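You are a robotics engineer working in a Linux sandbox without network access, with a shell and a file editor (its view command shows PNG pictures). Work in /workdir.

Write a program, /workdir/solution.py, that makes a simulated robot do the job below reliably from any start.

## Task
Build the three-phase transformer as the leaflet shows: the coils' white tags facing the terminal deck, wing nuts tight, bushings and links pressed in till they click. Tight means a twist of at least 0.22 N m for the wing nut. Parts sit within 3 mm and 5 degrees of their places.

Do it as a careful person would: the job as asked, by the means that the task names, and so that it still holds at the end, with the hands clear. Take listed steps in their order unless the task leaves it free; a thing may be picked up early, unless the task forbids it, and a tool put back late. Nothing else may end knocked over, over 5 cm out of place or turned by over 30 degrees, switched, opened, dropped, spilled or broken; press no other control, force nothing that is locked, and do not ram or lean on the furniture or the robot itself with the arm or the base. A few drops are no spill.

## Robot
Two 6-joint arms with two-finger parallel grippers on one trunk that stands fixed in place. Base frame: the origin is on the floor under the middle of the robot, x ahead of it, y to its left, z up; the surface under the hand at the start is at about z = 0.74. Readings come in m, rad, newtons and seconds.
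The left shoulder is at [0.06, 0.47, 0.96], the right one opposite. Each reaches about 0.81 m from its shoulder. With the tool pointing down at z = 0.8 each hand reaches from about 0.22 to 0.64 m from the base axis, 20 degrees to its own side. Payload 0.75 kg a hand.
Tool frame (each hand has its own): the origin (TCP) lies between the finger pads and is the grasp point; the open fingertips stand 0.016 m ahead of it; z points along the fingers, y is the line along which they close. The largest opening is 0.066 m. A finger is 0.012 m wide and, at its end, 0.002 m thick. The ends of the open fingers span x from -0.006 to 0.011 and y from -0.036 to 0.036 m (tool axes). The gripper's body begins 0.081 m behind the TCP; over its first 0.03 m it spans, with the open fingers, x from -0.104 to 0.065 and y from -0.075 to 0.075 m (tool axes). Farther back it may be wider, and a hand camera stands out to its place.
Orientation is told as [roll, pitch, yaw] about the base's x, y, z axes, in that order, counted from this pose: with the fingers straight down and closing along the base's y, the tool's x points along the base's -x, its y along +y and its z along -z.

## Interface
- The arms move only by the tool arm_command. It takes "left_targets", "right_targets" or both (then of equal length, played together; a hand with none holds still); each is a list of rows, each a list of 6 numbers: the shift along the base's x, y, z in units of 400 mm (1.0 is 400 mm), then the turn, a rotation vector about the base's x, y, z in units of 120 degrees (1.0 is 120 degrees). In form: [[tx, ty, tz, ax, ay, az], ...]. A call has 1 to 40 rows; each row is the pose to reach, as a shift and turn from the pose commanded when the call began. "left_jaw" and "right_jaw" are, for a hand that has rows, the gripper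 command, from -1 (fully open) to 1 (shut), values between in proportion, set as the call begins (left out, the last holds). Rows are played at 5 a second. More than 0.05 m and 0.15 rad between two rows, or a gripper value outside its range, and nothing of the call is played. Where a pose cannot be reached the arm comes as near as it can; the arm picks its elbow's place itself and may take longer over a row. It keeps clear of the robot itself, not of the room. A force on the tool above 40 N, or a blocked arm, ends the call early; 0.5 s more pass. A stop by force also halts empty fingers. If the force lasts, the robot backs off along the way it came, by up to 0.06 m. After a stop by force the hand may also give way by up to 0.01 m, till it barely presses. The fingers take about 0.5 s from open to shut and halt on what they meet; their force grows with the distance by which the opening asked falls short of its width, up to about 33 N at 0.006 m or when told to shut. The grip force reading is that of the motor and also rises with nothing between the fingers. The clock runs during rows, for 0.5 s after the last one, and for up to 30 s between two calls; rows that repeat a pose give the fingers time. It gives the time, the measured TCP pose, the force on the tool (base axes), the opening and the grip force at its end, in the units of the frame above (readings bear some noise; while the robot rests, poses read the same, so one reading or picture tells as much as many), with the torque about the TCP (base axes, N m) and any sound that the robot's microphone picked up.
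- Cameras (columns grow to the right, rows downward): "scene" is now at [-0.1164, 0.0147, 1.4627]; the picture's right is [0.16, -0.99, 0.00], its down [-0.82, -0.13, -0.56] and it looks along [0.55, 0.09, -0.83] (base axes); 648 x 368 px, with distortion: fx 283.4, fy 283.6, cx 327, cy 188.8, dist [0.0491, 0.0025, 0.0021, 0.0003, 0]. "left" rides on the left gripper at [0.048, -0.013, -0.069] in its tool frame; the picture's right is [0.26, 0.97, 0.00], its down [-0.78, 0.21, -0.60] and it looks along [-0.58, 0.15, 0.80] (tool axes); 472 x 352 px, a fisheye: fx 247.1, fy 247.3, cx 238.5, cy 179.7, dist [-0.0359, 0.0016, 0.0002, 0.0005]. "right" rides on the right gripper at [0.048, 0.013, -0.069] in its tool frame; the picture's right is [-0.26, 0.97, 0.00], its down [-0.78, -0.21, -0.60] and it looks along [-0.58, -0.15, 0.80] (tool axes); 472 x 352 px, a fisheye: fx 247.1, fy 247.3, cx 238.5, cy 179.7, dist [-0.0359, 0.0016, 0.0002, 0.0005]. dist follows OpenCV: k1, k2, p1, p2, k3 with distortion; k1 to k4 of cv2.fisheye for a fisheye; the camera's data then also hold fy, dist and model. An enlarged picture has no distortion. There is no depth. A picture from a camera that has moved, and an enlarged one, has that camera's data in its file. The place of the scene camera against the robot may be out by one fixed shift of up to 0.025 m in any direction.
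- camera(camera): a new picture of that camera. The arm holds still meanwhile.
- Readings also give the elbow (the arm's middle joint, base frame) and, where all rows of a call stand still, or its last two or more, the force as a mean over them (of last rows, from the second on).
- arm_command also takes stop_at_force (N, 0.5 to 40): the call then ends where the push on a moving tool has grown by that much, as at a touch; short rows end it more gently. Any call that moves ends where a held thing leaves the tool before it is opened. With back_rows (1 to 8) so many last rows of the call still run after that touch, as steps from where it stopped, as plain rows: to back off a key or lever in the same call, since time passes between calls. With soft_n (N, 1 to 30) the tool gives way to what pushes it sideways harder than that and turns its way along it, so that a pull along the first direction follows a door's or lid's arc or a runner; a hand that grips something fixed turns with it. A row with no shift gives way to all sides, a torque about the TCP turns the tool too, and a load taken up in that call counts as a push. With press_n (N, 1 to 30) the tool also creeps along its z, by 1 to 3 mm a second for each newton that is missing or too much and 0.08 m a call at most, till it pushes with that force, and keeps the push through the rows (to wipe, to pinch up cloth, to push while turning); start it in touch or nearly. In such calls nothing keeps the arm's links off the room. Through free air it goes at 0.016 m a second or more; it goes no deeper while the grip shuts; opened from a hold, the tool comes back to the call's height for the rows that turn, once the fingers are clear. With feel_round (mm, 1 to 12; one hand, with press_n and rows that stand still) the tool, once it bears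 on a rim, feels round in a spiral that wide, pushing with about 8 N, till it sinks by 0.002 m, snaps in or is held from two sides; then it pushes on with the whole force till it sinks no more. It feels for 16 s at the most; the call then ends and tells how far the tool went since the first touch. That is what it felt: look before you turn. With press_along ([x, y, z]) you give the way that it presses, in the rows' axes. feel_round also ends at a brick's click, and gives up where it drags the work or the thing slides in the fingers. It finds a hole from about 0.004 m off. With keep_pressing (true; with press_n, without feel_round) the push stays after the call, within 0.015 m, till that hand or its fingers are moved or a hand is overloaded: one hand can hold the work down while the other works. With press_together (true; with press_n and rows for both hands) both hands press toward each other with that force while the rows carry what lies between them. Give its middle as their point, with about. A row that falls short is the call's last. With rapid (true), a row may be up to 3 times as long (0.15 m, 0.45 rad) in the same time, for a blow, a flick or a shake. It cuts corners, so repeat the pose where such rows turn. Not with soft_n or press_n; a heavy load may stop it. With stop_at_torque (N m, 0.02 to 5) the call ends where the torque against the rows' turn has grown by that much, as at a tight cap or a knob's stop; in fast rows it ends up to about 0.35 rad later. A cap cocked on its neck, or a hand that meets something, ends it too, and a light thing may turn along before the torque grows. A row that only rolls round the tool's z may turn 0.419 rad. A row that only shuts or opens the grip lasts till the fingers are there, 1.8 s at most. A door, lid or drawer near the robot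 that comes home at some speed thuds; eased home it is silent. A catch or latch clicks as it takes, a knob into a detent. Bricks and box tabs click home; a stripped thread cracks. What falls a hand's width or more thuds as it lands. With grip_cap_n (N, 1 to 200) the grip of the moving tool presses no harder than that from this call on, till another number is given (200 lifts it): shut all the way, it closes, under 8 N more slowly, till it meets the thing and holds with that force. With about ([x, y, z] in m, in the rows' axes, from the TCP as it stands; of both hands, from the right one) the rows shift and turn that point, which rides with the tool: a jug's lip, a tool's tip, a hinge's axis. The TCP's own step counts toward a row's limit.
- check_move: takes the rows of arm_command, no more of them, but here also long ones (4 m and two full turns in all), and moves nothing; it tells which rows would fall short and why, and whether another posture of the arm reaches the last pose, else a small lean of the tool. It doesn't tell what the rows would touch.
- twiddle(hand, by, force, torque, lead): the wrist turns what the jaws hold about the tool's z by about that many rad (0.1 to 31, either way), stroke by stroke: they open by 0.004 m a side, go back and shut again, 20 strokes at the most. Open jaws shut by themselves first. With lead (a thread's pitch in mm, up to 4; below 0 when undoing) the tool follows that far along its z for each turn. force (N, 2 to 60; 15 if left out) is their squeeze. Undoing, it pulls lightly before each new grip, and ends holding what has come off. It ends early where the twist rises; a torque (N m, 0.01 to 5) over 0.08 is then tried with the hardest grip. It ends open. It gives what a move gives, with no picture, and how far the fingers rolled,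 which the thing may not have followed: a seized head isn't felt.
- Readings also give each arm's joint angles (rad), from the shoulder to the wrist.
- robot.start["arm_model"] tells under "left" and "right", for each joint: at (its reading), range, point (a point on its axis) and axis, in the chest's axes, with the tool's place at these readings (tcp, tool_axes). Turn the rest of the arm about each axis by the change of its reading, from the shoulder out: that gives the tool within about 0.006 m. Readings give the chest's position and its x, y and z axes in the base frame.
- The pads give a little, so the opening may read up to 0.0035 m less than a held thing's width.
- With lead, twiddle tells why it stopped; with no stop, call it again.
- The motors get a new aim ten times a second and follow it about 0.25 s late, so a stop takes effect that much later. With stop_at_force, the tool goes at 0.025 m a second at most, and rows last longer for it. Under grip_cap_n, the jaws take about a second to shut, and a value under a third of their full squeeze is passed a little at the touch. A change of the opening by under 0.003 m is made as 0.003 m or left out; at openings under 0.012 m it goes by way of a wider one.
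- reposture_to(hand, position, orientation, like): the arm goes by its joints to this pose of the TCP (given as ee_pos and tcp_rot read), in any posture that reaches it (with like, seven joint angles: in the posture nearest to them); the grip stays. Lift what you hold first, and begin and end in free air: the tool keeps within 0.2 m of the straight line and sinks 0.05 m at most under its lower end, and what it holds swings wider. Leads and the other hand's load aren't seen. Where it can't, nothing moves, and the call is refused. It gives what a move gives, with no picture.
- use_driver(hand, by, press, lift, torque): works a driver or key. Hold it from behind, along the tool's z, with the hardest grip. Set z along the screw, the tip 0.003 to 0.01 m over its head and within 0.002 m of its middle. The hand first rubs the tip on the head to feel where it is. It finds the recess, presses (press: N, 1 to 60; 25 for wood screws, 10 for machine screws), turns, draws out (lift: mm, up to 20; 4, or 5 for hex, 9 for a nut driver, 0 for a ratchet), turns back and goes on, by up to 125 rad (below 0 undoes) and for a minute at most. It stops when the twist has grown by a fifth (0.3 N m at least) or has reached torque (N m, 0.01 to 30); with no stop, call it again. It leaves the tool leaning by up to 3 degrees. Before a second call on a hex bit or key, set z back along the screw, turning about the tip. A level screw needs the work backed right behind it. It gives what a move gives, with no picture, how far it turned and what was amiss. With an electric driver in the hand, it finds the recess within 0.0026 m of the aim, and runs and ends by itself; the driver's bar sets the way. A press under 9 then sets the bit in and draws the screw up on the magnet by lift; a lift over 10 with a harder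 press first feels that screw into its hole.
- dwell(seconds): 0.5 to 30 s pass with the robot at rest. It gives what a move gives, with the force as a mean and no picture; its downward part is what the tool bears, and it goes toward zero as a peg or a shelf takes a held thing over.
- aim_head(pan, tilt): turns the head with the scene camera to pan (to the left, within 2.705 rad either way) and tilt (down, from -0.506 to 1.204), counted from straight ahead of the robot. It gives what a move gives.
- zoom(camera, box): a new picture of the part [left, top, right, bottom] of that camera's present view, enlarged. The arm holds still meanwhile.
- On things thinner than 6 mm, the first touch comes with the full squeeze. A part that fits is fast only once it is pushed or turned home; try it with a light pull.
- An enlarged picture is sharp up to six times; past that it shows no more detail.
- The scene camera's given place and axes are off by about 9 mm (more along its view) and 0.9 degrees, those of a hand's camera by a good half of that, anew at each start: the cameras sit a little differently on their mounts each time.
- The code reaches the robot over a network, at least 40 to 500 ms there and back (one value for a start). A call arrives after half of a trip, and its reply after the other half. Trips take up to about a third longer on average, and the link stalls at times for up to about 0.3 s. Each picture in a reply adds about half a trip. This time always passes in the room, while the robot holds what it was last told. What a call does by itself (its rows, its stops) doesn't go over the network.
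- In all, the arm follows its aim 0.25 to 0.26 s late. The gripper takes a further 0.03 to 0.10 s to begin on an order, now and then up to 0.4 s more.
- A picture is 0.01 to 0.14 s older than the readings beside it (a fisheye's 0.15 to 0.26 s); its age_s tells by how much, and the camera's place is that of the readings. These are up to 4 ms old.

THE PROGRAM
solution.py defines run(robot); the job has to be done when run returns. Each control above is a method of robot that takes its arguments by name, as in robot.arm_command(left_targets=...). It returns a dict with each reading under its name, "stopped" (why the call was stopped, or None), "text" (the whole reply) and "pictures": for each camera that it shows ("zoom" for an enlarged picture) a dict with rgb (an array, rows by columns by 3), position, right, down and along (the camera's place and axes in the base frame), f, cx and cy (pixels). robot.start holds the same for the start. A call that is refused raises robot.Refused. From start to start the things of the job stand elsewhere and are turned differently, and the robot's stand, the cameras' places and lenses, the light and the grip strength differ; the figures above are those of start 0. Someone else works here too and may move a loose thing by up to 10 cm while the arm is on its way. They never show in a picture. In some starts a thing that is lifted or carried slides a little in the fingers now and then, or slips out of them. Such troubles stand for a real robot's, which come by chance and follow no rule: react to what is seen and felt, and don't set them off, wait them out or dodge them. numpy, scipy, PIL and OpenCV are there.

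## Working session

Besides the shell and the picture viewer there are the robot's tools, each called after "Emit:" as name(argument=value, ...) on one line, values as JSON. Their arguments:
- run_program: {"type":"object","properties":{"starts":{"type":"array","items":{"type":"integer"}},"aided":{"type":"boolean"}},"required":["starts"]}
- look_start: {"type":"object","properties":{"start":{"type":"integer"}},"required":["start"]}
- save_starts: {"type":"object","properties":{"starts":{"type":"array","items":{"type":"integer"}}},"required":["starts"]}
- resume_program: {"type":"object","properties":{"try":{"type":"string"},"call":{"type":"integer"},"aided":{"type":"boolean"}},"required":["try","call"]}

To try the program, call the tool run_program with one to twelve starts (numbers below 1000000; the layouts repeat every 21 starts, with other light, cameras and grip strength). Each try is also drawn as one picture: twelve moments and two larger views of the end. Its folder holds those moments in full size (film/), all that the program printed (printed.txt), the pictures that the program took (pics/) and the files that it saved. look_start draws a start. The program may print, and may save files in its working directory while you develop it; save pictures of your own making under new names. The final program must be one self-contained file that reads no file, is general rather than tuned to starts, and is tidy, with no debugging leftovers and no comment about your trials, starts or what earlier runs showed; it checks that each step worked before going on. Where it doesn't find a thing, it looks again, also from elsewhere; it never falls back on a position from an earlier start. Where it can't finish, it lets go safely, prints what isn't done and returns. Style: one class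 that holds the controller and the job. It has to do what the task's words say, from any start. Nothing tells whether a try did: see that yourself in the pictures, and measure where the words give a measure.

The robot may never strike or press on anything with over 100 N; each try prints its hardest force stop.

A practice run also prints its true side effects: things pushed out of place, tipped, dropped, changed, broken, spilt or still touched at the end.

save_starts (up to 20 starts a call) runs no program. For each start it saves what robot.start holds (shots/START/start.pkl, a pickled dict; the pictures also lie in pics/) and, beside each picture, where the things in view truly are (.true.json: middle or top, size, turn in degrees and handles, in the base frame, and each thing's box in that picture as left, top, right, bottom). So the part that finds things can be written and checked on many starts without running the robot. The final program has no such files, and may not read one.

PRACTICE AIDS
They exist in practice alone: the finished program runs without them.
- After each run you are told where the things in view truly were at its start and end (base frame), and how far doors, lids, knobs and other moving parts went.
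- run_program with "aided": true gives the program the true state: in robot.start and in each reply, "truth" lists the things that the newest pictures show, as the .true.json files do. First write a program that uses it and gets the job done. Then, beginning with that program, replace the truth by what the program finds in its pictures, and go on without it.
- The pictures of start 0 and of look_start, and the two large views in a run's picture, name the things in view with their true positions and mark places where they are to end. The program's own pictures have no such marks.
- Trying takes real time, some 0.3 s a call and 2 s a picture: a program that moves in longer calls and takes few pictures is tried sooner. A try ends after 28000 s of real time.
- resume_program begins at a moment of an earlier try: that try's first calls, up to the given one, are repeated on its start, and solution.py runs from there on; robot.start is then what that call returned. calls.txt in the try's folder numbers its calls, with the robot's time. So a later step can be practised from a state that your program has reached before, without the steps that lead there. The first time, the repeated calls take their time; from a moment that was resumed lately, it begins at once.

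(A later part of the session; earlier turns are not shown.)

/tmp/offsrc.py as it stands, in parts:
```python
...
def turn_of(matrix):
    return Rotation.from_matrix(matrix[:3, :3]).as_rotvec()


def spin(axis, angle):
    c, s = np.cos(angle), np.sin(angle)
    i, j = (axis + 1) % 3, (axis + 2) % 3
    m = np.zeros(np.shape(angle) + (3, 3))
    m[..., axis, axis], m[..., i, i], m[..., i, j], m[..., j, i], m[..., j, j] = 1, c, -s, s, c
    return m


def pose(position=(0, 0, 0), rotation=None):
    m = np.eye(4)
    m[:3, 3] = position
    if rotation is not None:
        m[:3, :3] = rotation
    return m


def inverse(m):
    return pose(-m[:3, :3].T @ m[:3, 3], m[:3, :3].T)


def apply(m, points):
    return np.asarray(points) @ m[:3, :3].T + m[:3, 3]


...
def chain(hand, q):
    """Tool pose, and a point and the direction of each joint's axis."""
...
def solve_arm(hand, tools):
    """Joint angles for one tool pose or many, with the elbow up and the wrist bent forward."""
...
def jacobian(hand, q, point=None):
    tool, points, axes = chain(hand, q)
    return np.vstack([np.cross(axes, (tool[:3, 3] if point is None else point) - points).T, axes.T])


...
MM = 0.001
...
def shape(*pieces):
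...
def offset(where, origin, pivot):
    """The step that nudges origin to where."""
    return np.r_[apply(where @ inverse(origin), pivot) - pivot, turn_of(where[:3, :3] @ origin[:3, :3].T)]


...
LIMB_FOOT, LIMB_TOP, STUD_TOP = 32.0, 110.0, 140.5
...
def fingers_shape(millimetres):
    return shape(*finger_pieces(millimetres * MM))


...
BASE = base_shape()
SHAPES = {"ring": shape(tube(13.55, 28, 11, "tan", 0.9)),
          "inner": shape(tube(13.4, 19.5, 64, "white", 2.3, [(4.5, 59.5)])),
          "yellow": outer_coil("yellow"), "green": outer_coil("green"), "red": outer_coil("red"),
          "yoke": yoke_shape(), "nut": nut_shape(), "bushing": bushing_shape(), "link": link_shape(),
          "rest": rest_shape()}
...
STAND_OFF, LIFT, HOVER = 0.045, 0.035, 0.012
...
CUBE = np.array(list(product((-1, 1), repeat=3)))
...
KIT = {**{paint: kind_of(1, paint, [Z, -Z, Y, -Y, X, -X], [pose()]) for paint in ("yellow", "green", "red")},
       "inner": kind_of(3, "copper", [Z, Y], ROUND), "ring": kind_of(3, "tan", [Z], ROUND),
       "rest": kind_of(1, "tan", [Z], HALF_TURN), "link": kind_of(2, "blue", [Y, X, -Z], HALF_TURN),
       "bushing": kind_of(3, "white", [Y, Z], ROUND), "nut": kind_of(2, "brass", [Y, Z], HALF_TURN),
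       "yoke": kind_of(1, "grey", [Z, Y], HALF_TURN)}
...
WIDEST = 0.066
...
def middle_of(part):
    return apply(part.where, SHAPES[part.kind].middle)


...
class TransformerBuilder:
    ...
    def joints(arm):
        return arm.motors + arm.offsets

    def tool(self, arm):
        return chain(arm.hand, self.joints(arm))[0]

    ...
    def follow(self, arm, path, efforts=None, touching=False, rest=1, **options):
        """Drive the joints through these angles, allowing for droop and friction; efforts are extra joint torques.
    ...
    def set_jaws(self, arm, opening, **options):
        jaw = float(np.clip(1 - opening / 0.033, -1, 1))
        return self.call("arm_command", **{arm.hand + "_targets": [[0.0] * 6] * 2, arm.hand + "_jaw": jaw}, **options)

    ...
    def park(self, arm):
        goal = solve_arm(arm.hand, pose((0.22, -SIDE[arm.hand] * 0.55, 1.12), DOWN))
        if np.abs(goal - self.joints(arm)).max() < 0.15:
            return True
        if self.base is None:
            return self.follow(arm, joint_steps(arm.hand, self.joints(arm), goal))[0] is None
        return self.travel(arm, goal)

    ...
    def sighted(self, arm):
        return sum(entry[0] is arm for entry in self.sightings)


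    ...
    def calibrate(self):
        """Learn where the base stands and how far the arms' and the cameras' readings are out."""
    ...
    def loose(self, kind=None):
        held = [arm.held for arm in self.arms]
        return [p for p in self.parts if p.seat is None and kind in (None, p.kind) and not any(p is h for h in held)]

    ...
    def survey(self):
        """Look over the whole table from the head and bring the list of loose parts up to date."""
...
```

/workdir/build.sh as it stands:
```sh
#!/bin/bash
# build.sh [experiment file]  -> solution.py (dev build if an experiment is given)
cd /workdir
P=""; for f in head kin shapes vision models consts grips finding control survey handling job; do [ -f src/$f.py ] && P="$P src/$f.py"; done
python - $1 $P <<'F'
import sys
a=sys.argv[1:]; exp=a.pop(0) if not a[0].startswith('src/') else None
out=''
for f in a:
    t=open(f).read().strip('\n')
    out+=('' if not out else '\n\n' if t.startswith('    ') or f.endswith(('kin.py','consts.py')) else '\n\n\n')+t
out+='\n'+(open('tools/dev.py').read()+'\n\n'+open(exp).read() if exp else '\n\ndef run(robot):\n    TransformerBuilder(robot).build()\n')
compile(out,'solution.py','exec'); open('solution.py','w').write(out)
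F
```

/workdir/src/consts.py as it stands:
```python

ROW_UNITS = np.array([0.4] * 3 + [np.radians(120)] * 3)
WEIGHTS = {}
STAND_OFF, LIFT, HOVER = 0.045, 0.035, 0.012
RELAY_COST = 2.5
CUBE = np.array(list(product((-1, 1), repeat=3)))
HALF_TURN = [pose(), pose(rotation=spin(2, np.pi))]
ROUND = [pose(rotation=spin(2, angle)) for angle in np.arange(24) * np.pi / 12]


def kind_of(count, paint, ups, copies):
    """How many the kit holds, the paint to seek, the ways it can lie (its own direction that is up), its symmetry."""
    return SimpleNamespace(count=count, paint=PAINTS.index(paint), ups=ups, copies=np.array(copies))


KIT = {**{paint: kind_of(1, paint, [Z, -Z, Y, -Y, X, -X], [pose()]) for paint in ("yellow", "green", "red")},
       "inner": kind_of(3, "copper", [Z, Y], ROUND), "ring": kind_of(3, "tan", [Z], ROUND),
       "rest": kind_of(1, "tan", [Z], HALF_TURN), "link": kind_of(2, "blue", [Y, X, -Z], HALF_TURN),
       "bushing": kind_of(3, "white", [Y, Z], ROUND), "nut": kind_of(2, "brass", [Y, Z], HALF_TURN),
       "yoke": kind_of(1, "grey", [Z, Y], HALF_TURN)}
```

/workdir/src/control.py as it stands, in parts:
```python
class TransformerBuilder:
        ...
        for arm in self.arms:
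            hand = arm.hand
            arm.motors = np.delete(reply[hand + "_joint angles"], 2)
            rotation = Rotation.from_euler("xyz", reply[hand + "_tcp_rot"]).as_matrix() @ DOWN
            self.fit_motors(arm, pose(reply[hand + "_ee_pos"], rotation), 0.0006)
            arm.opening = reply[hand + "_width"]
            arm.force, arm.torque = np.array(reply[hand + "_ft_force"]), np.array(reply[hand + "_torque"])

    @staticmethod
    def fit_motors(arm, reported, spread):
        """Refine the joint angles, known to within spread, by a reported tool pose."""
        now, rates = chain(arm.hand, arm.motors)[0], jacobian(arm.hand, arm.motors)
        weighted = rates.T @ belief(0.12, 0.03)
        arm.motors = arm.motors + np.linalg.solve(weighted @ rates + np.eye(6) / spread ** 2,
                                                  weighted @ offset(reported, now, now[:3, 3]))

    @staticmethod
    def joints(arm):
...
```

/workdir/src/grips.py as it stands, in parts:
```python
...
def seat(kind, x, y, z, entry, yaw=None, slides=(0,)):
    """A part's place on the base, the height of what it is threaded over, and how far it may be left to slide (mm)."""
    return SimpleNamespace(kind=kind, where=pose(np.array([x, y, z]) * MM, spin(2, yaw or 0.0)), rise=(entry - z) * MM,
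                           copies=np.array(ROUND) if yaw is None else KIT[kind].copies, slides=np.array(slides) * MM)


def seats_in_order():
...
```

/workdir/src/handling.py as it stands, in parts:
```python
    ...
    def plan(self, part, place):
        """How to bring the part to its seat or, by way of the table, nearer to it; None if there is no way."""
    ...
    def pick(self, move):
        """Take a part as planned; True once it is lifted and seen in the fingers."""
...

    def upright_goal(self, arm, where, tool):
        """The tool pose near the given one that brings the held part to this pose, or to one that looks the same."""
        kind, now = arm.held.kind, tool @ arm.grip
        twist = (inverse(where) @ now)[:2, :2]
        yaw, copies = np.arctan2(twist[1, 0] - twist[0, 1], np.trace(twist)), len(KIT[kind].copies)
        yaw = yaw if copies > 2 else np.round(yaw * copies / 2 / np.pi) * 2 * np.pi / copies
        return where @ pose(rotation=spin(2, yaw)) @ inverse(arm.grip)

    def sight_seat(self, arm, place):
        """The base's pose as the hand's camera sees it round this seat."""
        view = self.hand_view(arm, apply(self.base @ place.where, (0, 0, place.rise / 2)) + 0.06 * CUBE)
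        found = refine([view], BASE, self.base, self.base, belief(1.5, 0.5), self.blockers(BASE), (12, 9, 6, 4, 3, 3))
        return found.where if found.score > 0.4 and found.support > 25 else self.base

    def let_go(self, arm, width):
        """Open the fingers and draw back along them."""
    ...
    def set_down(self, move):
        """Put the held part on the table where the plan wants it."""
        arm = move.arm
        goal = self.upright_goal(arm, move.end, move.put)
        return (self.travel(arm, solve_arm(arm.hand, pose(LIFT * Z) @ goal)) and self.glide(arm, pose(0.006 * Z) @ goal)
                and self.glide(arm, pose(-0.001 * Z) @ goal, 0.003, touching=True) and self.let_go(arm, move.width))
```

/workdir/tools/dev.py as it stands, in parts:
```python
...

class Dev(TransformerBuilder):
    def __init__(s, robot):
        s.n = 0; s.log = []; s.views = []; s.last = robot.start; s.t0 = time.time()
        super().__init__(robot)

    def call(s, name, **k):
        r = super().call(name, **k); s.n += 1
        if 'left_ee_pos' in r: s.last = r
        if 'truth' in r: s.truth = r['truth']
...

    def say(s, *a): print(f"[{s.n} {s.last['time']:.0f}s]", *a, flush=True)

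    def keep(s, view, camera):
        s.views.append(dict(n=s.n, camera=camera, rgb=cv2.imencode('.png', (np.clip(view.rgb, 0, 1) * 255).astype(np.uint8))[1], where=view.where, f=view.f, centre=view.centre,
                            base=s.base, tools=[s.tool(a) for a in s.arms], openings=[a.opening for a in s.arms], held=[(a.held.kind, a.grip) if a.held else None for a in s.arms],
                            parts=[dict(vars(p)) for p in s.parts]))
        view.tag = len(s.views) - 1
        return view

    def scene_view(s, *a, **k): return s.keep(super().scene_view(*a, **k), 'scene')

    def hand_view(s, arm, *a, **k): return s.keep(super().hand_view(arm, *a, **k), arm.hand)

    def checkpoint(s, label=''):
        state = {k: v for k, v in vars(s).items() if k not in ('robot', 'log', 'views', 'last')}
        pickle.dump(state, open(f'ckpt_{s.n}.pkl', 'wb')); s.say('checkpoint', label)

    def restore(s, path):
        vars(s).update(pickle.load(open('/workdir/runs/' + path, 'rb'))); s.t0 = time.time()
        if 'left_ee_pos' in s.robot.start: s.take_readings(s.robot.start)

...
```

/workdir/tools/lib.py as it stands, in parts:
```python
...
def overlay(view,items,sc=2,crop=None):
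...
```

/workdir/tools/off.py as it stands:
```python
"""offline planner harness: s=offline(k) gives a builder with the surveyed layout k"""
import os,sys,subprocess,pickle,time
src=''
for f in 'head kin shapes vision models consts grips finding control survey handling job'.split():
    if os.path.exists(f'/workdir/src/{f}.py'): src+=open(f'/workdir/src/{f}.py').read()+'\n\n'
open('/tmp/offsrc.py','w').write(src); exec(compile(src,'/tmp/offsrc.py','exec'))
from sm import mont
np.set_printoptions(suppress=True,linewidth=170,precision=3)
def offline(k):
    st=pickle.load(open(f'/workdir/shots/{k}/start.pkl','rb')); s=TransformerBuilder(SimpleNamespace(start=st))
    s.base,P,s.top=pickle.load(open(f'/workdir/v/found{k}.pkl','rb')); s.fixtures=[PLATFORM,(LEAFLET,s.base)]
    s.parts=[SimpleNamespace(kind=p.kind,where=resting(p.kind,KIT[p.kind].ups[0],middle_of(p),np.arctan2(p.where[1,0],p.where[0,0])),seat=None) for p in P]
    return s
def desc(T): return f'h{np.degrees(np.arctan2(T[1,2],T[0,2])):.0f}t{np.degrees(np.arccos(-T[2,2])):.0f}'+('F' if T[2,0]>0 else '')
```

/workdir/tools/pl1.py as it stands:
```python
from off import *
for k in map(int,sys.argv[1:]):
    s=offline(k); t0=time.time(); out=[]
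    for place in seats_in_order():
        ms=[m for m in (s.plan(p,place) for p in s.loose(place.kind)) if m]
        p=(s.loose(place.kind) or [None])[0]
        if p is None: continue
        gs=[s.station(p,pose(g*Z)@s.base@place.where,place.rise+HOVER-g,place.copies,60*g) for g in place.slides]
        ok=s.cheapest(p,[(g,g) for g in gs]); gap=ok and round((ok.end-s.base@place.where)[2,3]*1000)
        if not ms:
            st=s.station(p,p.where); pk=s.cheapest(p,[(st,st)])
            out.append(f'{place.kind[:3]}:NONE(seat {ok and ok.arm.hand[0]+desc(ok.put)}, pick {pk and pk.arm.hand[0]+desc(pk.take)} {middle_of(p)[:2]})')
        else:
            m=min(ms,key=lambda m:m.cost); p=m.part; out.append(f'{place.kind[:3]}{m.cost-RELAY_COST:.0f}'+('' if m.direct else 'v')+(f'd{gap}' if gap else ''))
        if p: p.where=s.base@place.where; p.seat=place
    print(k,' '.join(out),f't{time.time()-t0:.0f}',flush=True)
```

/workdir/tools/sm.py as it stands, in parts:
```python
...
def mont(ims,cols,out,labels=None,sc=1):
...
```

```bash
cd /workdir
python - <<'E'
p='/workdir/src/grips.py'; t=open(p).read()
t=t.replace('''rise=(entry - z) * MM,
''','''rise=(entry - z) * MM,
                           mouth=(min(entry, LIMB_TOP if len(slides) > 1 else entry) - z) * MM,
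''')
open(p,'w').write(t)
p='/workdir/src/handling.py'; t=open(p).read()
t=t.replace('''    def upright_goal(self, arm, where, tool):''','''    @staticmethod
    def upright_goal(arm, where, tool, copies):''')
t=t.replace('''        kind, now = arm.held.kind, tool @ arm.grip
        twist = (inverse(where) @ now)[:2, :2]
        yaw, copies = np.arctan2(twist[1, 0] - twist[0, 1], np.trace(twist)), len(KIT[kind].copies)
        yaw = yaw if copies > 2 else np.round(yaw * copies / 2 / np.pi) * 2 * np.pi / copies
''','''        twist = (inverse(where) @ tool @ arm.grip)[:2, :2]
        yaw, step = np.arctan2(twist[1, 0] - twist[0, 1], np.trace(twist)), 2 * np.pi / len(copies)
        yaw = yaw if len(copies) > 2 else np.round(yaw / step) * step
''')
t=t.replace("self.upright_goal(arm, move.end, move.put)","self.upright_goal(arm, move.end, move.put, KIT[move.part.kind].copies)")
t=t.replace("(0, 0, place.rise / 2)","(0, 0, place.mouth / 2)")
t+='''
    def line_up(self, move, place):
        """Bring the held part just over the mouth of its seat; returns the tool's pose with the part fully home."""
        arm, home = move.arm, self.base @ place.where
        put = pose(home[:3, 3] - move.end[:3, 3]) @ move.put
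        goal = self.upright_goal(arm, home, put, place.copies)
        if not (self.travel(arm, solve_arm(arm.hand, pose((place.rise + HOVER) * Z) @ goal))
                and self.glide(arm, pose((place.mouth + 0.009) * Z) @ goal, 0.006) and self.sight_load(arm)):
            return None
        return self.upright_goal(arm, self.sight_seat(arm, place) @ place.where, put, place.copies)

    def lower(self, arm, goal, heights, **options):
        """Go down to these heights over the goal in turn; False where the tool stays behind."""
        for height in heights:
            if not self.glide(arm, pose(height * Z) @ goal, 0.005, **options):
                return False
            if self.tool(arm)[2, 3] - goal[2, 3] > height + 0.004:
                return False
        return True
'''
open(p,'w').write(t)
p='/workdir/tools/dev.py'; t=open(p).read()
t=t.replace('''class Dev(TransformerBuilder):''','''_refine = refine


def refine(views, body, *a, **k):
    r = _refine(views, body, *a, **k)
    for v in views:
        if hasattr(v, 'fits') and len(v.fits) < 12:
            v.fits.append(([n for n, b in SHAPES.items() if b is body] + ['base' if body is BASE else 'x'])[0:1] + [r.where, r.score, r.support])
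    return r


class Dev(TransformerBuilder):''')
t=t.replace('''        view.tag = len(s.views) - 1
''','''        view.fits = s.views[-1]['fits'] = []
''')
t=t.replace('''    def say(s, *a): print(f"[{s.n} {s.last['time']:.0f}s]", *a, flush=True)
''','''    def say(s, *a): print(f"[{s.n} v{len(s.views) - 1} {s.last['time']:.0f}s]", *a, flush=True, file=s.out)

    def glide(s, arm, goal, *a, **k):
        ok = super().glide(arm, goal, *a, **k); m = offset(s.tool(arm), goal, goal[:3, 3]) * 1000
        s.say('     glide', ok, 'err', m[:3].round(1), m[3:].round(), 'F', arm.force.round(), 'w', round(arm.opening * 1000, 1)); return ok

    def travel(s, *a, **k):
        ok = super().travel(*a, **k)
        if not ok: s.say('  travel failed')
        return ok

    def sight_part(s, arm, part, *a):
        r = super().sight_part(arm, part, *a); m = offset(r.where, part.where, middle_of(part))
        s.say('   part', part.kind, f'{r.score:.2f}/{r.count}', (m[:3] * 1000).round(1), np.degrees(m[3:]).round(1)); return r

    def sight_load(s, arm, *a):
        g = arm.grip; ok = super().sight_load(arm, *a); m = offset(arm.grip, g, apply(g, SHAPES[arm.held.kind].middle))
        s.say('   load', ok, [round(f[2], 2) for f in s.views[-1]['fits']], (m[:3] * 1000).round(1), np.degrees(m[3:]).round(1)); return ok

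    def sight_seat(s, arm, place):
        b = super().sight_seat(arm, place); f = s.views[-1]['fits'][-1]; m = offset(f[1], s.base, apply(s.base @ place.where, (0, 0, place.mouth)))
        s.say('   seat', f'{f[2]:.2f}/{f[3]:.0f}', (m[:3] * 1000).round(1), np.degrees(m[3:]).round(1)); return b

    def peek(s, point, r=0.06): return s.scene_view(np.asarray(point) + r * CUBE)
''')
t=t.replace("s.n = 0; s.log = []","s.out = open('say.txt', 'w'); s.n = 0; s.log = []").replace("('robot', 'log', 'views', 'last')","('robot', 'log', 'views', 'last', 'out', 'n')")
open(p,'w').write(t)
E
cat > tools/vw.py <<'E'
"""vw.py run first last [cols] [scale] [raw]: montage of logged views with the best fit drawn in"""
from lib import *
V=pickle.load(open(f'../runs/{sys.argv[1]}/views.pkl','rb')); ims=[]; labs=[]
idx=[i for part in sys.argv[2].split(',') for i in (range(int(part.split('-')[0]),int(part.split('-')[-1])+1))]
cols=int(sys.argv[3]) if len(sys.argv)>3 else 4; sc=float(sys.argv[4]) if len(sys.argv)>4 else 0.7
for i in idx:
    if i>=len(V): break
    r=V[i]; rgb=cv2.imdecode(r['rgb'],1); v=SimpleNamespace(rgb=(rgb/255).astype(np.float32),where=r['where'],f=r['f'],centre=r['centre'],size=np.array(rgb.shape[1::-1]),blurred={})
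    items=[]; lab=f"{i} {r['camera'][0]}"
    if r['fits'] and len(sys.argv)<=5:
        f=max(r['fits'],key=lambda f:f[2]); oth=[(fingers_shape(round(o/MM)),t,0.001) for o,t in zip(r['openings'],r['tools'])]
        items=[(BASE if f[0]=='base' else SHAPES[f[0]],f[1],oth)]; lab+=f' {f[0]} {f[2]:.2f}'
    im=overlay(v,items,1)
    if im.shape[1]>472: im=im[:,88:560]
    ims.append(im); labs.append(lab)
mont(ims,cols,'../v/t0.png',labs,sc)
E
cat > exp/e2.py <<'E'
def desc(T): return f'h{np.degrees(np.arctan2(T[1,2],T[0,2])):.0f}t{np.degrees(np.arccos(-T[2,2])):.0f}'+('F' if T[2,0]>0 else '')
def experiment(s):
    s.say('calibrated',s.calibrate(),[s.sighted(a) for a in s.arms],[np.degrees(a.offsets) for a in s.arms],s.base[:3,3]*1000,np.degrees(turn_of(s.base)))
    E=np.array([offset(s.base@t,chain(a.hand,m+a.offsets)[0],chain(a.hand,m+a.offsets)[0][:3,3]) for a,m,t in s.sightings])*1000; s.say('resid',E.std(0),np.abs(E).max(0))
    s.survey(); s.say('parts',len(s.parts)); s.checkpoint('surveyed')
    for place in seats_in_order()[:2]:
        for attempt in range(4):
            m=min([m for m in (s.plan(p,place) for p in s.loose(place.kind)) if m],key=lambda m:m.cost); a=m.arm
            s.say('MOVE',place.kind,a.hand,'direct' if m.direct else 'relay',f'{m.cost:.1f}',middle_of(m.part),desc(m.take),desc(m.put),m.end[:3,3])
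            s.park([b for b in s.arms if b is not a][0])
            if not s.pick(m): s.say('pick failed'); return
            if not m.direct: s.say('set down',s.set_down(m)); continue
            goal=s.line_up(m,place); gap=(m.end-s.base@place.where)[2,3]; s.peek(s.tool(a)[:3,3])
            ok=s.lower(a,goal,place.mouth+np.array([0.005,0.002,-0.004,-0.012])) and s.lower(a,goal,[gap],touching=True); s.say('lowered',ok); s.peek(s.tool(a)[:3,3])
            s.let_go(a,m.width); m.part.where=s.base@place.where; m.part.seat=place; s.peek(m.part.where[:3,3]); break
    s.checkpoint('two rings')
E
./build.sh exp/e2.py && echo built
```

```text
built
```

Emit:
run_program(starts=[5,7])

```text
start 5: the program ran to its end; ended at 267 s after 119 calls; force stops 0; side effects: none; picture: runs/010_start5/film.png
truly, at the start (base frame, m): end ring middle [0.299, 0.331, 0.745], turned 130.0 degrees; inner coil middle [0.422, 0.01, 0.772], turned 5.0 degrees; yellow outer coil middle [0.71, 0.253, 0.768], turned 18.0 degrees; end ring middle [0.587, 0.267, 0.745], turned -119.0 degrees; inner coil middle [0.576, 0.16, 0.772], turned 54.0 degrees; green outer coil middle [0.462, 0.163, 0.768], turned -140.0 degrees; end ring middle [0.524, 0.457, 0.745], turned -20.0 degrees; inner coil middle [0.693, 0.356, 0.772], turned -63.0 degrees; red outer coil middle [0.354, -0.015, 0.768], turned 84.0 degrees; top yoke middle [0.281, -0.473, 0.75], turned 46.0 degrees; plug-in bushing middle [0.427, -0.09, 0.753], turned 56.0 degrees; plug-in bushing middle [0.412, -0.21, 0.753], turned -149.0 degrees; plug-in bushing middle [0.325, -0.125, 0.753], turned 119.0 degrees; wing nut middle [0.539, -0.415, 0.748], turned -152.0 degrees; star link middle [0.607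, -0.278, 0.747], turned -109.0 degrees; wing nut middle [0.509, -0.209, 0.748], turned -34.0 degrees
truly, at the end (base frame, m): end ring middle [0.299, 0.331, 0.745], turned 130.0 degrees; inner coil middle [0.422, 0.01, 0.772], turned 5.0 degrees; yellow outer coil middle [0.71, 0.253, 0.768], turned 18.0 degrees; end ring middle [0.571, 0.038, 0.779], turned -128.0 degrees; inner coil middle [0.576, 0.16, 0.772], turned 54.0 degrees; green outer coil middle [0.462, 0.163, 0.768], turned -140.0 degrees; end ring middle [0.57, -0.03, 0.779], turned -147.0 degrees; inner coil middle [0.693, 0.356, 0.772], turned -63.0 degrees; red outer coil middle [0.354, -0.015, 0.768], turned 84.0 degrees; top yoke middle [0.281, -0.473, 0.75], turned 46.0 degrees; plug-in bushing middle [0.427, -0.09, 0.753], turned 56.0 degrees; plug-in bushing middle [0.412, -0.21, 0.753], turned -149.0 degrees; plug-in bushing middle [0.325, -0.125, 0.753], turned 119.0 degrees; wing nut middle [0.539, -0.415, 0.748], turned -152.0 degrees; star link middle [0.607, -0.278, 0.747], turned -109.0 degrees; wing nut middle [0.509, -0.209, 0.748], turned -34.0 degrees

start 7: the program ran to its end; ended at 247 s after 104 calls; force stops 0; side effects: none; picture: runs/010_start7/film.png
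truly, at the start (base frame, m): end ring middle [0.376, -0.064, 0.745], turned 6.0 degrees; inner coil middle [0.602, 0.239, 0.772], turned -8.0 degrees; yellow outer coil middle [0.446, 0.156, 0.768], turned -38.0 degrees; end ring middle [0.497, 0.277, 0.745], turned -51.0 degrees; inner coil middle [0.522, 0.174, 0.772], turned -4.0 degrees; green outer coil middle [0.614, 0.394, 0.768], turned 24.0 degrees; end ring middle [0.32, 0.355, 0.745], turned -88.0 degrees; inner coil middle [0.354, 0.186, 0.772], turned -96.0 degrees; red outer coil middle [0.601, 0.126, 0.768], turned 52.0 degrees; top yoke middle [0.688, -0.394, 0.75], turned 70.0 degrees; plug-in bushing middle [0.604, -0.263, 0.753], turned 3.0 degrees; plug-in bushing middle [0.461, -0.258, 0.753], turned 47.0 degrees; plug-in bushing middle [0.296, -0.334, 0.753], turned -147.0 degrees; wing nut middle [0.334, 0.043, 0.748], turned -21.0 degrees; star link middle [0.549, -0.474, 0.747], turned -116.0 degrees; wing nut middle [0.398, -0.22, 0.748], turned -106.0 degrees
truly, at the end (base frame, m): end ring middle [0.57, -0.08, 0.779], turned 12.0 degrees; inner coil middle [0.602, 0.239, 0.772], turned -8.0 degrees; yellow outer coil middle [0.446, 0.156, 0.768], turned -38.0 degrees; end ring middle [0.57, -0.012, 0.779], turned -17.0 degrees; inner coil middle [0.522, 0.174, 0.772], turned -4.0 degrees; green outer coil middle [0.614, 0.394, 0.768], turned 24.0 degrees; end ring middle [0.32, 0.355, 0.745], turned -88.0 degrees; inner coil middle [0.354, 0.186, 0.772], turned -96.0 degrees; red outer coil middle [0.601, 0.126, 0.768], turned 52.0 degrees; top yoke middle [0.688, -0.394, 0.75], turned 70.0 degrees; plug-in bushing middle [0.604, -0.263, 0.753], turned 3.0 degrees; plug-in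 bushing middle [0.461, -0.258, 0.753], turned 47.0 degrees; plug-in bushing middle [0.296, -0.334, 0.753], turned -147.0 degrees; wing nut middle [0.334, 0.043, 0.748], turned -21.0 degrees; star link middle [0.549, -0.474, 0.747], turned -116.0 degrees; wing nut middle [0.398, -0.22, 0.748], turned -106.0 degrees
```

```bash
cd /workdir && cut -c1-170 runs/010_start5/say.txt; cd tools; python vw.py 010_start5 25-44 5 0.6
```

```text
[51 v17 120s] calibrated True [8, 8] [array([ 0.15,  1.01, -0.61, -2.65,  3.  , -0.69]), array([ 1.66,  1.18, -1.16, -3.29,  0.58, -3.89])] [567.52 -25.7  740.  ] [0.   0
[51 v17 120s] resid [0.67 0.86 0.62 3.04 1.91 1.25] [1.53 2.32 1.25 6.71 6.05 2.7 ]
[59 v25 120s] parts 18
[59 v25 120s] checkpoint surveyed
[59 v25 120s] MOVE ring left relay 7.2 [0.52 0.46 0.74] h179t4F h135t5F [0.32 0.14 0.74]
[62 v26 156s]    part ring 0.96/110 [-0.1  3.9 -4.1] [-0.2  1.2 -4.2]
[63 v26 158s]      glide True err [0.8 0.6 0.3] [ 1. -4. -6.] F [-3. -1.  2.] w 66.0
[64 v27 158s]    part ring 0.97/110 [-0.  -0.2 -0.2] [ 0.2 -0.   3.4]
[65 v27 160s]      glide True err [1.6 1.1 1.3] [ 5. -1.  4.] F [0. 0. 1.] w 66.0
[67 v27 164s]      glide True err [-1.2  0.4 -1.7] [2. 2. 1.] F [ 2. -1. -4.] w 54.4
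[68 v28 164s]    load True [np.float64(0.94), np.float64(0.94)] [ 0.2 -0.   0.4] [-0.  -0.1  0.1]
[70 v28 171s]      glide True err [-0.5  1.2 -0.3] [4. 2. 1.] F [-3.  3.  0.] w 54.0
[71 v28 173s]      glide True err [ 1.  -0.4  0.1] [ 3. -0.  1.] F [-3.  2.  1.] w 54.0
[73 v28 177s]      glide True err [ 1.3 -0.3 -0. ] [-4. -4. -3.] F [-0. -0. -2.] w 66.0
[73 v28 177s] set down True
[73 v28 177s] MOVE ring right direct 4.7 [0.32 0.14 0.74] h90t45 h1t45 [ 0.57 -0.03  0.79]
[77 v29 194s]    part ring 0.88/86 [-0.6 -0.2 -2.3] [-0.2 -0.   1.5]
[78 v29 197s]      glide True err [ 0.5 -2.9 -2.7] [-7.  8. -8.] F [-2. -4.  2.] w 66.0
[79 v30 197s]    part ring 0.91/78 [-0.1 -0.4 -0.1] [-0.1 -0.   0. ]
[80 v30 199s]      glide True err [-0.6  0.5  0.6] [-2. -4.  4.] F [-3. -4.  2.] w 66.0
[82 v30 203s]      glide True err [ 0.7  0.6 -0.6] [ 3. -3.  0.] F [ 2.  5. -4.] w 54.0
[83 v31 203s]    load True [np.float64(0.87), np.float64(0.87)] [-0.7 -0.1  0.5] [-0.1  0.1  0.2]
[85 v31 211s]      glide True err [-0.2 -0.2 -0.9] [-1.  2. -0.] F [-4. -4.  0.] w 54.0
[86 v32 211s]    load True [np.float64(0.87), np.float64(0.87)] [0.6 0.  1.7] [ 0.  1. -0.]
[87 v33 211s]    seat 0.78/388 [-1.2  0.2 -1.4] [-0.1  0.3  0. ]
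[89 v34 214s]      glide True err [-0.4 -0.6 -1.5] [ 2.  5. -4.] F [ 5.  7. -2.] w 54.0
[90 v34 215s]      glide True err [-0.8 -0.8 -1.9] [-1.  2.  3.] F [2. 2. 1.] w 54.0
[91 v34 216s]      glide True err [ 1.1 -0.2  4. ] [ 4. -6. -3.] F [-4. -4.  1.] w 54.0
[91 v34 216s] lowered False
[94 v35 220s]      glide True err [-0.1 -2.4 -0.4] [-7. -0. -3.] F [ 1.  1. -1.] w 66.0
[95 v36 220s] MOVE ring left direct 2.9 [0.58 0.27 0.74] h-72t45 h-74t45 [0.57 0.04 0.77]
[99 v37 237s]    part ring 0.90/86 [-0.5  2.5 -3.6] [-0.3  0.6  1.4]
[100 v37 239s]      glide True err [-0.7 -0.6 -0.7] [ 0. -3.  2.] F [-3.  0.  2.] w 66.0
[101 v38 239s]    part ring 0.92/79 [ 0.2 -0.6 -0. ] [-0.  -0.   1.3]
[102 v38 241s]      glide True err [-0.2  0.6 -0.1] [-4.  1.  7.] F [-3.  1.  1.] w 66.0
[104 v38 245s]      glide True err [ 1.   0.4 -0.4] [ 4. -6. -7.] F [ 3. -0. -3.] w 54.4
[105 v39 245s]    load True [np.float64(0.9), np.float64(0.9)] [ 0.2 -0.  -0.4] [-0.2 -0.   0. ]
[107 v39 252s]      glide True err [-1.8 -0.2 -2.6] [ 2.  4. -8.] F [-1.  0.  1.] w 54.0
[108 v40 252s]    load True [np.float64(0.88), np.float64(0.88)] [ 1.2  0.  -0.7] [-0.4  0.1  0.2]
[109 v41 252s]    seat 0.73/365 [-1.1  1.4 -0.9] [ 0.2 -0.1  0. ]
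[111 v42 255s]      glide True err [ 0.3 -0.5  1.6] [-2. -1.  3.] F [ 6. -4. -1.] w 54.0
[112 v42 256s]      glide True err [ 0.4  0.8 -1.2] [-1. -1.  8.] F [1. 0. 2.] w 54.0
[113 v42 257s]      glide True err [-0.3 -0.2  0.9] [-2.  1. -8.] F [-2.  0.  1.] w 54.0
[114 v42 259s]      glide True err [-0.3 -0.4 -0.5] [-1.  4.  4.] F [ 0. -0.  1.] w 54.0
[115 v42 263s]      glide True err [-0.7 -0.9  0.2] [5. 3. 2.] F [-7.  3.  2.] w 54.0
[115 v42 263s] lowered True
[118 v43 267s]      glide True err [1.5 0.7 0.6] [ 2. -2.  4.] F [ 4. -3. -2.] w 66.0
[119 v44 267s] checkpoint two rings
[119 v44 267s] real 287
```

View /workdir/v/t0.png

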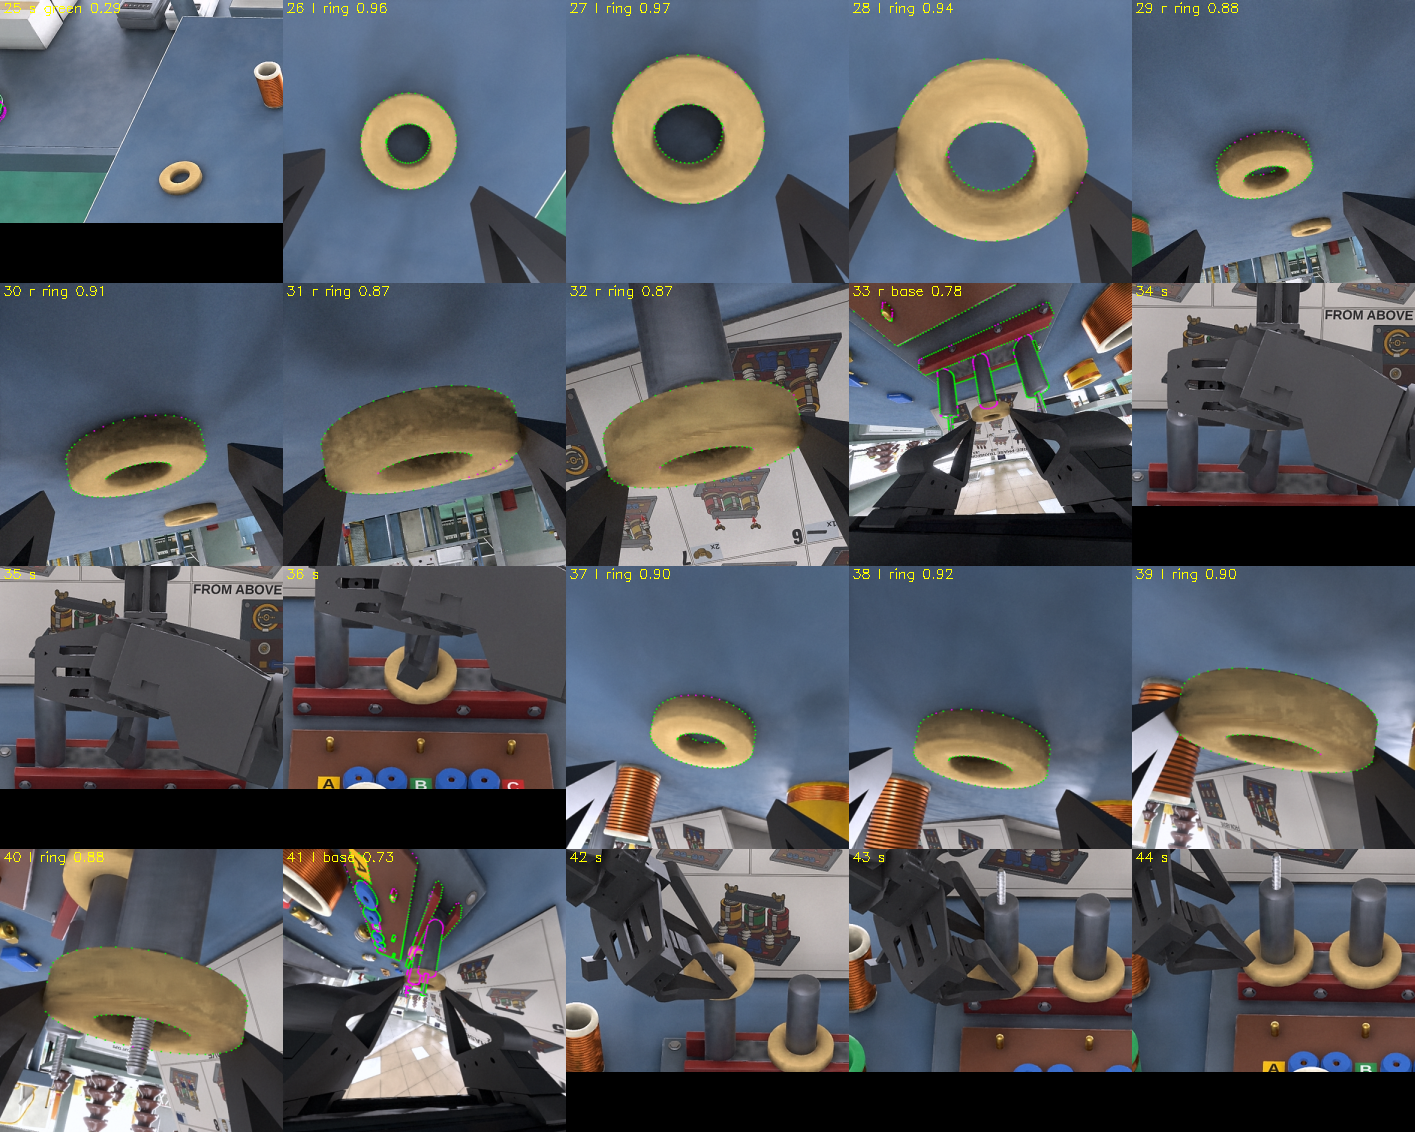

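```bash
cd /workdir
python - <<'E'
p='/workdir/src/handling.py'; t=open(p).read()
t=t.replace('''        view = self.hand_view(arm, apply(self.base @ place.where, (0, 0, place.mouth / 2)) + 0.06 * CUBE)
''','''        middle = apply(self.base @ place.where, (0, 0, place.mouth / 2 - 0.015))
        view = self.hand_view(arm, middle + 0.38 * np.linalg.norm(middle - (self.tool(arm) @ arm.lens)[:3, 3]) * CUBE)
''')
a=t.index("    def line_up")
t=t[:a]+'''    def lower(self, arm, goal, heights, **options):
        """Go down to these heights over the goal in turn; False where the tool stays behind."""
        for height in heights:
            if not self.glide(arm, pose(height * Z) @ goal, 0.005, **options):
                return False
            if self.tool(arm)[2, 3] - goal[2, 3] > height + 0.004:
                return False
        return True

    def push(self, arm, forces, point):
        """Bear straight down at this point with these forces in turn; returns what the robot tells."""
        q = self.joints(arm)
        effort = -jacobian(arm.hand, q, point)[2]
        return self.follow(arm, [q] * len(forces), [force * effort for force in forces], touching=True, rest=2)[1]

    def thread(self, move, place, depth):
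        """Get the held part that deep into the mouth of its seat; returns the tool's pose with the part fully home."""
        arm, home = move.arm, self.base @ place.where
        put = pose(home[:3, 3] - move.end[:3, 3]) @ move.put
        goal = self.upright_goal(arm, home, put, place.copies)
        if not self.travel(arm, solve_arm(arm.hand, pose((place.rise + HOVER) * Z) @ goal)):
            return None
        for attempt in range(9):
            if not (self.glide(arm, pose((place.mouth + 0.007) * Z) @ goal, 0.006) and self.sight_load(arm)):
                return None
            goal = self.upright_goal(arm, self.sight_seat(arm, place) @ place.where, put, place.copies)
            aside = pose(spin(2, 2.4 * attempt) @ X * 0.0007 * np.sqrt(max(attempt - 1, 0)))
            for _ in range(3):
                self.glide(arm, pose((place.mouth + 0.003) * Z) @ aside @ goal, 0.005)
                if np.linalg.norm((aside @ goal - self.tool(arm))[:2, 3]) < 0.0009:
                    break
            self.glide(arm, pose((place.mouth - depth - 0.002) * Z) @ aside @ goal, 0.003, touching=True)
            if self.tool(arm)[2, 3] - goal[2, 3] > place.mouth - depth:
                self.push(arm, (2, 4, 6), apply(self.tool(arm) @ arm.grip, (0, 0, 0)))
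            if self.tool(arm)[2, 3] - goal[2, 3] < place.mouth - depth:
                return goal
        return None

    def slip_on(self, move, place):
        """Lower a ring, a coil or the yoke onto the limbs as far as the hand can go, and let it go."""
        goal = self.thread(move, place, 0.005)
        if goal is None:
            return False
        self.lower(move.arm, goal, [(move.end - self.base @ place.where)[2, 3] + 0.001], touching=True)
        return self.let_go(move.arm, move.width)
'''
open(p,'w').write(t)
p='/workdir/tools/dev.py'; t=open(p).read()
t=t.replace("[round(f[2], 2) for f in","[float(round(f[2], 2)) for f in")
t=t.replace('''    def peek(''','''    def push(s, arm, forces, *a, **k):
        t = s.tool(arm); w = super().push(arm, forces, *a, **k); m = offset(s.tool(arm), t, t[:3, 3]) * 1000
        s.say('     push', forces, 'moved', m[:3].round(1), m[3:].round(), 'F', arm.force.round()); return w

    def peek(''')
t+='''

def desc(T): return f'h{np.degrees(np.arctan2(T[1,2],T[0,2])):.0f}t{np.degrees(np.arccos(-T[2,2])):.0f}'+('F' if T[2,0]>0 else '')
'''
open(p,'w').write(t)
E
cat > exp/e3.py <<'E'
def fetch(s,place):
    for attempt in range(5):
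        t0=time.time(); ms=[m for m in (s.plan(p,place) for p in s.loose(place.kind)) if m]
        if not ms: s.say('no plan',place.kind); return None
        m=min(ms,key=lambda m:m.cost); a=m.arm
        s.say('MOVE',place.kind,a.hand,'direct' if m.direct else 'relay',f'{m.cost:.1f}',middle_of(m.part),desc(m.take),desc(m.put),m.end[:3,3],f'plan {time.time()-t0:.0f}s')
        s.park([b for b in s.arms if b is not a][0])
        if not s.pick(m):
            s.say('pick failed')
            if a.held: return None
            s.set_jaws(a,min(m.width+0.012,WIDEST)); s.glide(a,s.tool(a)@pose(-0.03*Z)); s.survey(); continue
        if m.direct: return m
        s.say('set down',s.set_down(m))

def experiment(s):
    if s.robot.start['time']>1: s.restore('010_start5/ckpt_119.pkl')
    for place in seats_in_order()[2:10]:
        m=fetch(s,place)
        if m is None: return
        ok=s.slip_on(m,place); s.say('slipped on',ok)
        if not ok: return
        m.part.where=s.base@place.where; m.part.seat=place; s.peek(m.part.where[:3,3]+[0,0,.03],.08); s.checkpoint(place.kind)
E
./build.sh exp/e3.py && tail -3 runs/010_start5/calls.txt | cut -c1-150
```

```text
117 264.5 s arm_command
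118 266.7 s arm_command
119 267.0 s zoom
```

Emit:
resume_program(try="010_start5", call=119)

```text
start 5: the program ran to its end; ended at 633 s after 189 calls; force stops 0; side effects: tr high0 is still touched; tr high0 does not stay where it was left; picture: runs/011_start5/film.png
truly, at the start (base frame, m): end ring middle [0.299, 0.331, 0.745], turned 130.0 degrees; inner coil middle [0.422, 0.01, 0.772], turned 5.0 degrees; yellow outer coil middle [0.71, 0.253, 0.768], turned 18.0 degrees; end ring middle [0.587, 0.267, 0.745], turned -119.0 degrees; inner coil middle [0.576, 0.16, 0.772], turned 54.0 degrees; green outer coil middle [0.462, 0.163, 0.768], turned -140.0 degrees; end ring middle [0.524, 0.457, 0.745], turned -20.0 degrees; inner coil middle [0.693, 0.356, 0.772], turned -63.0 degrees; red outer coil middle [0.354, -0.015, 0.768], turned 84.0 degrees; top yoke middle [0.281, -0.473, 0.75], turned 46.0 degrees; plug-in bushing middle [0.427, -0.09, 0.753], turned 56.0 degrees; plug-in bushing middle [0.412, -0.21, 0.753], turned -149.0 degrees; plug-in bushing middle [0.325, -0.125, 0.753], turned 119.0 degrees; wing nut middle [0.539, -0.415, 0.748], turned -152.0 degrees; star link middle [0.607, -0.278, 0.747], turned -109.0 degrees; wing nut middle [0.509, -0.209, 0.748], turned -34.0 degrees
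truly, at the end (base frame, m): end ring middle [0.57, -0.098, 0.779], turned 113.0 degrees; inner coil middle [0.571, -0.03, 0.817], turned 7.0 degrees; yellow outer coil middle [0.569, 0.04, 0.885], turned -167.0 degrees; end ring middle [0.57, 0.038, 0.779], turned -128.0 degrees; inner coil middle [0.57, 0.037, 0.817], turned 59.0 degrees; green outer coil middle [0.571, -0.031, 0.813], turned -89.0 degrees; end ring middle [0.569, -0.03, 0.779], turned -147.0 degrees; inner coil middle [0.57, -0.099, 0.817], turned 124.0 degrees; red outer coil middle [0.354, -0.015, 0.768], turned 84.0 degrees; top yoke middle [0.281, -0.473, 0.75], turned 46.0 degrees; plug-in bushing middle [0.427, -0.09, 0.753], turned 56.0 degrees; plug-in bushing middle [0.412, -0.21, 0.753], turned -149.0 degrees; plug-in bushing middle [0.325, -0.125, 0.753], turned 119.0 degrees; wing nut middle [0.539, -0.415, 0.748], turned -152.0 degrees; star link middle [0.607, -0.278, 0.747], turned -109.0 degrees; wing nut middle [0.509, -0.209, 0.748], turned -34.0 degrees
```

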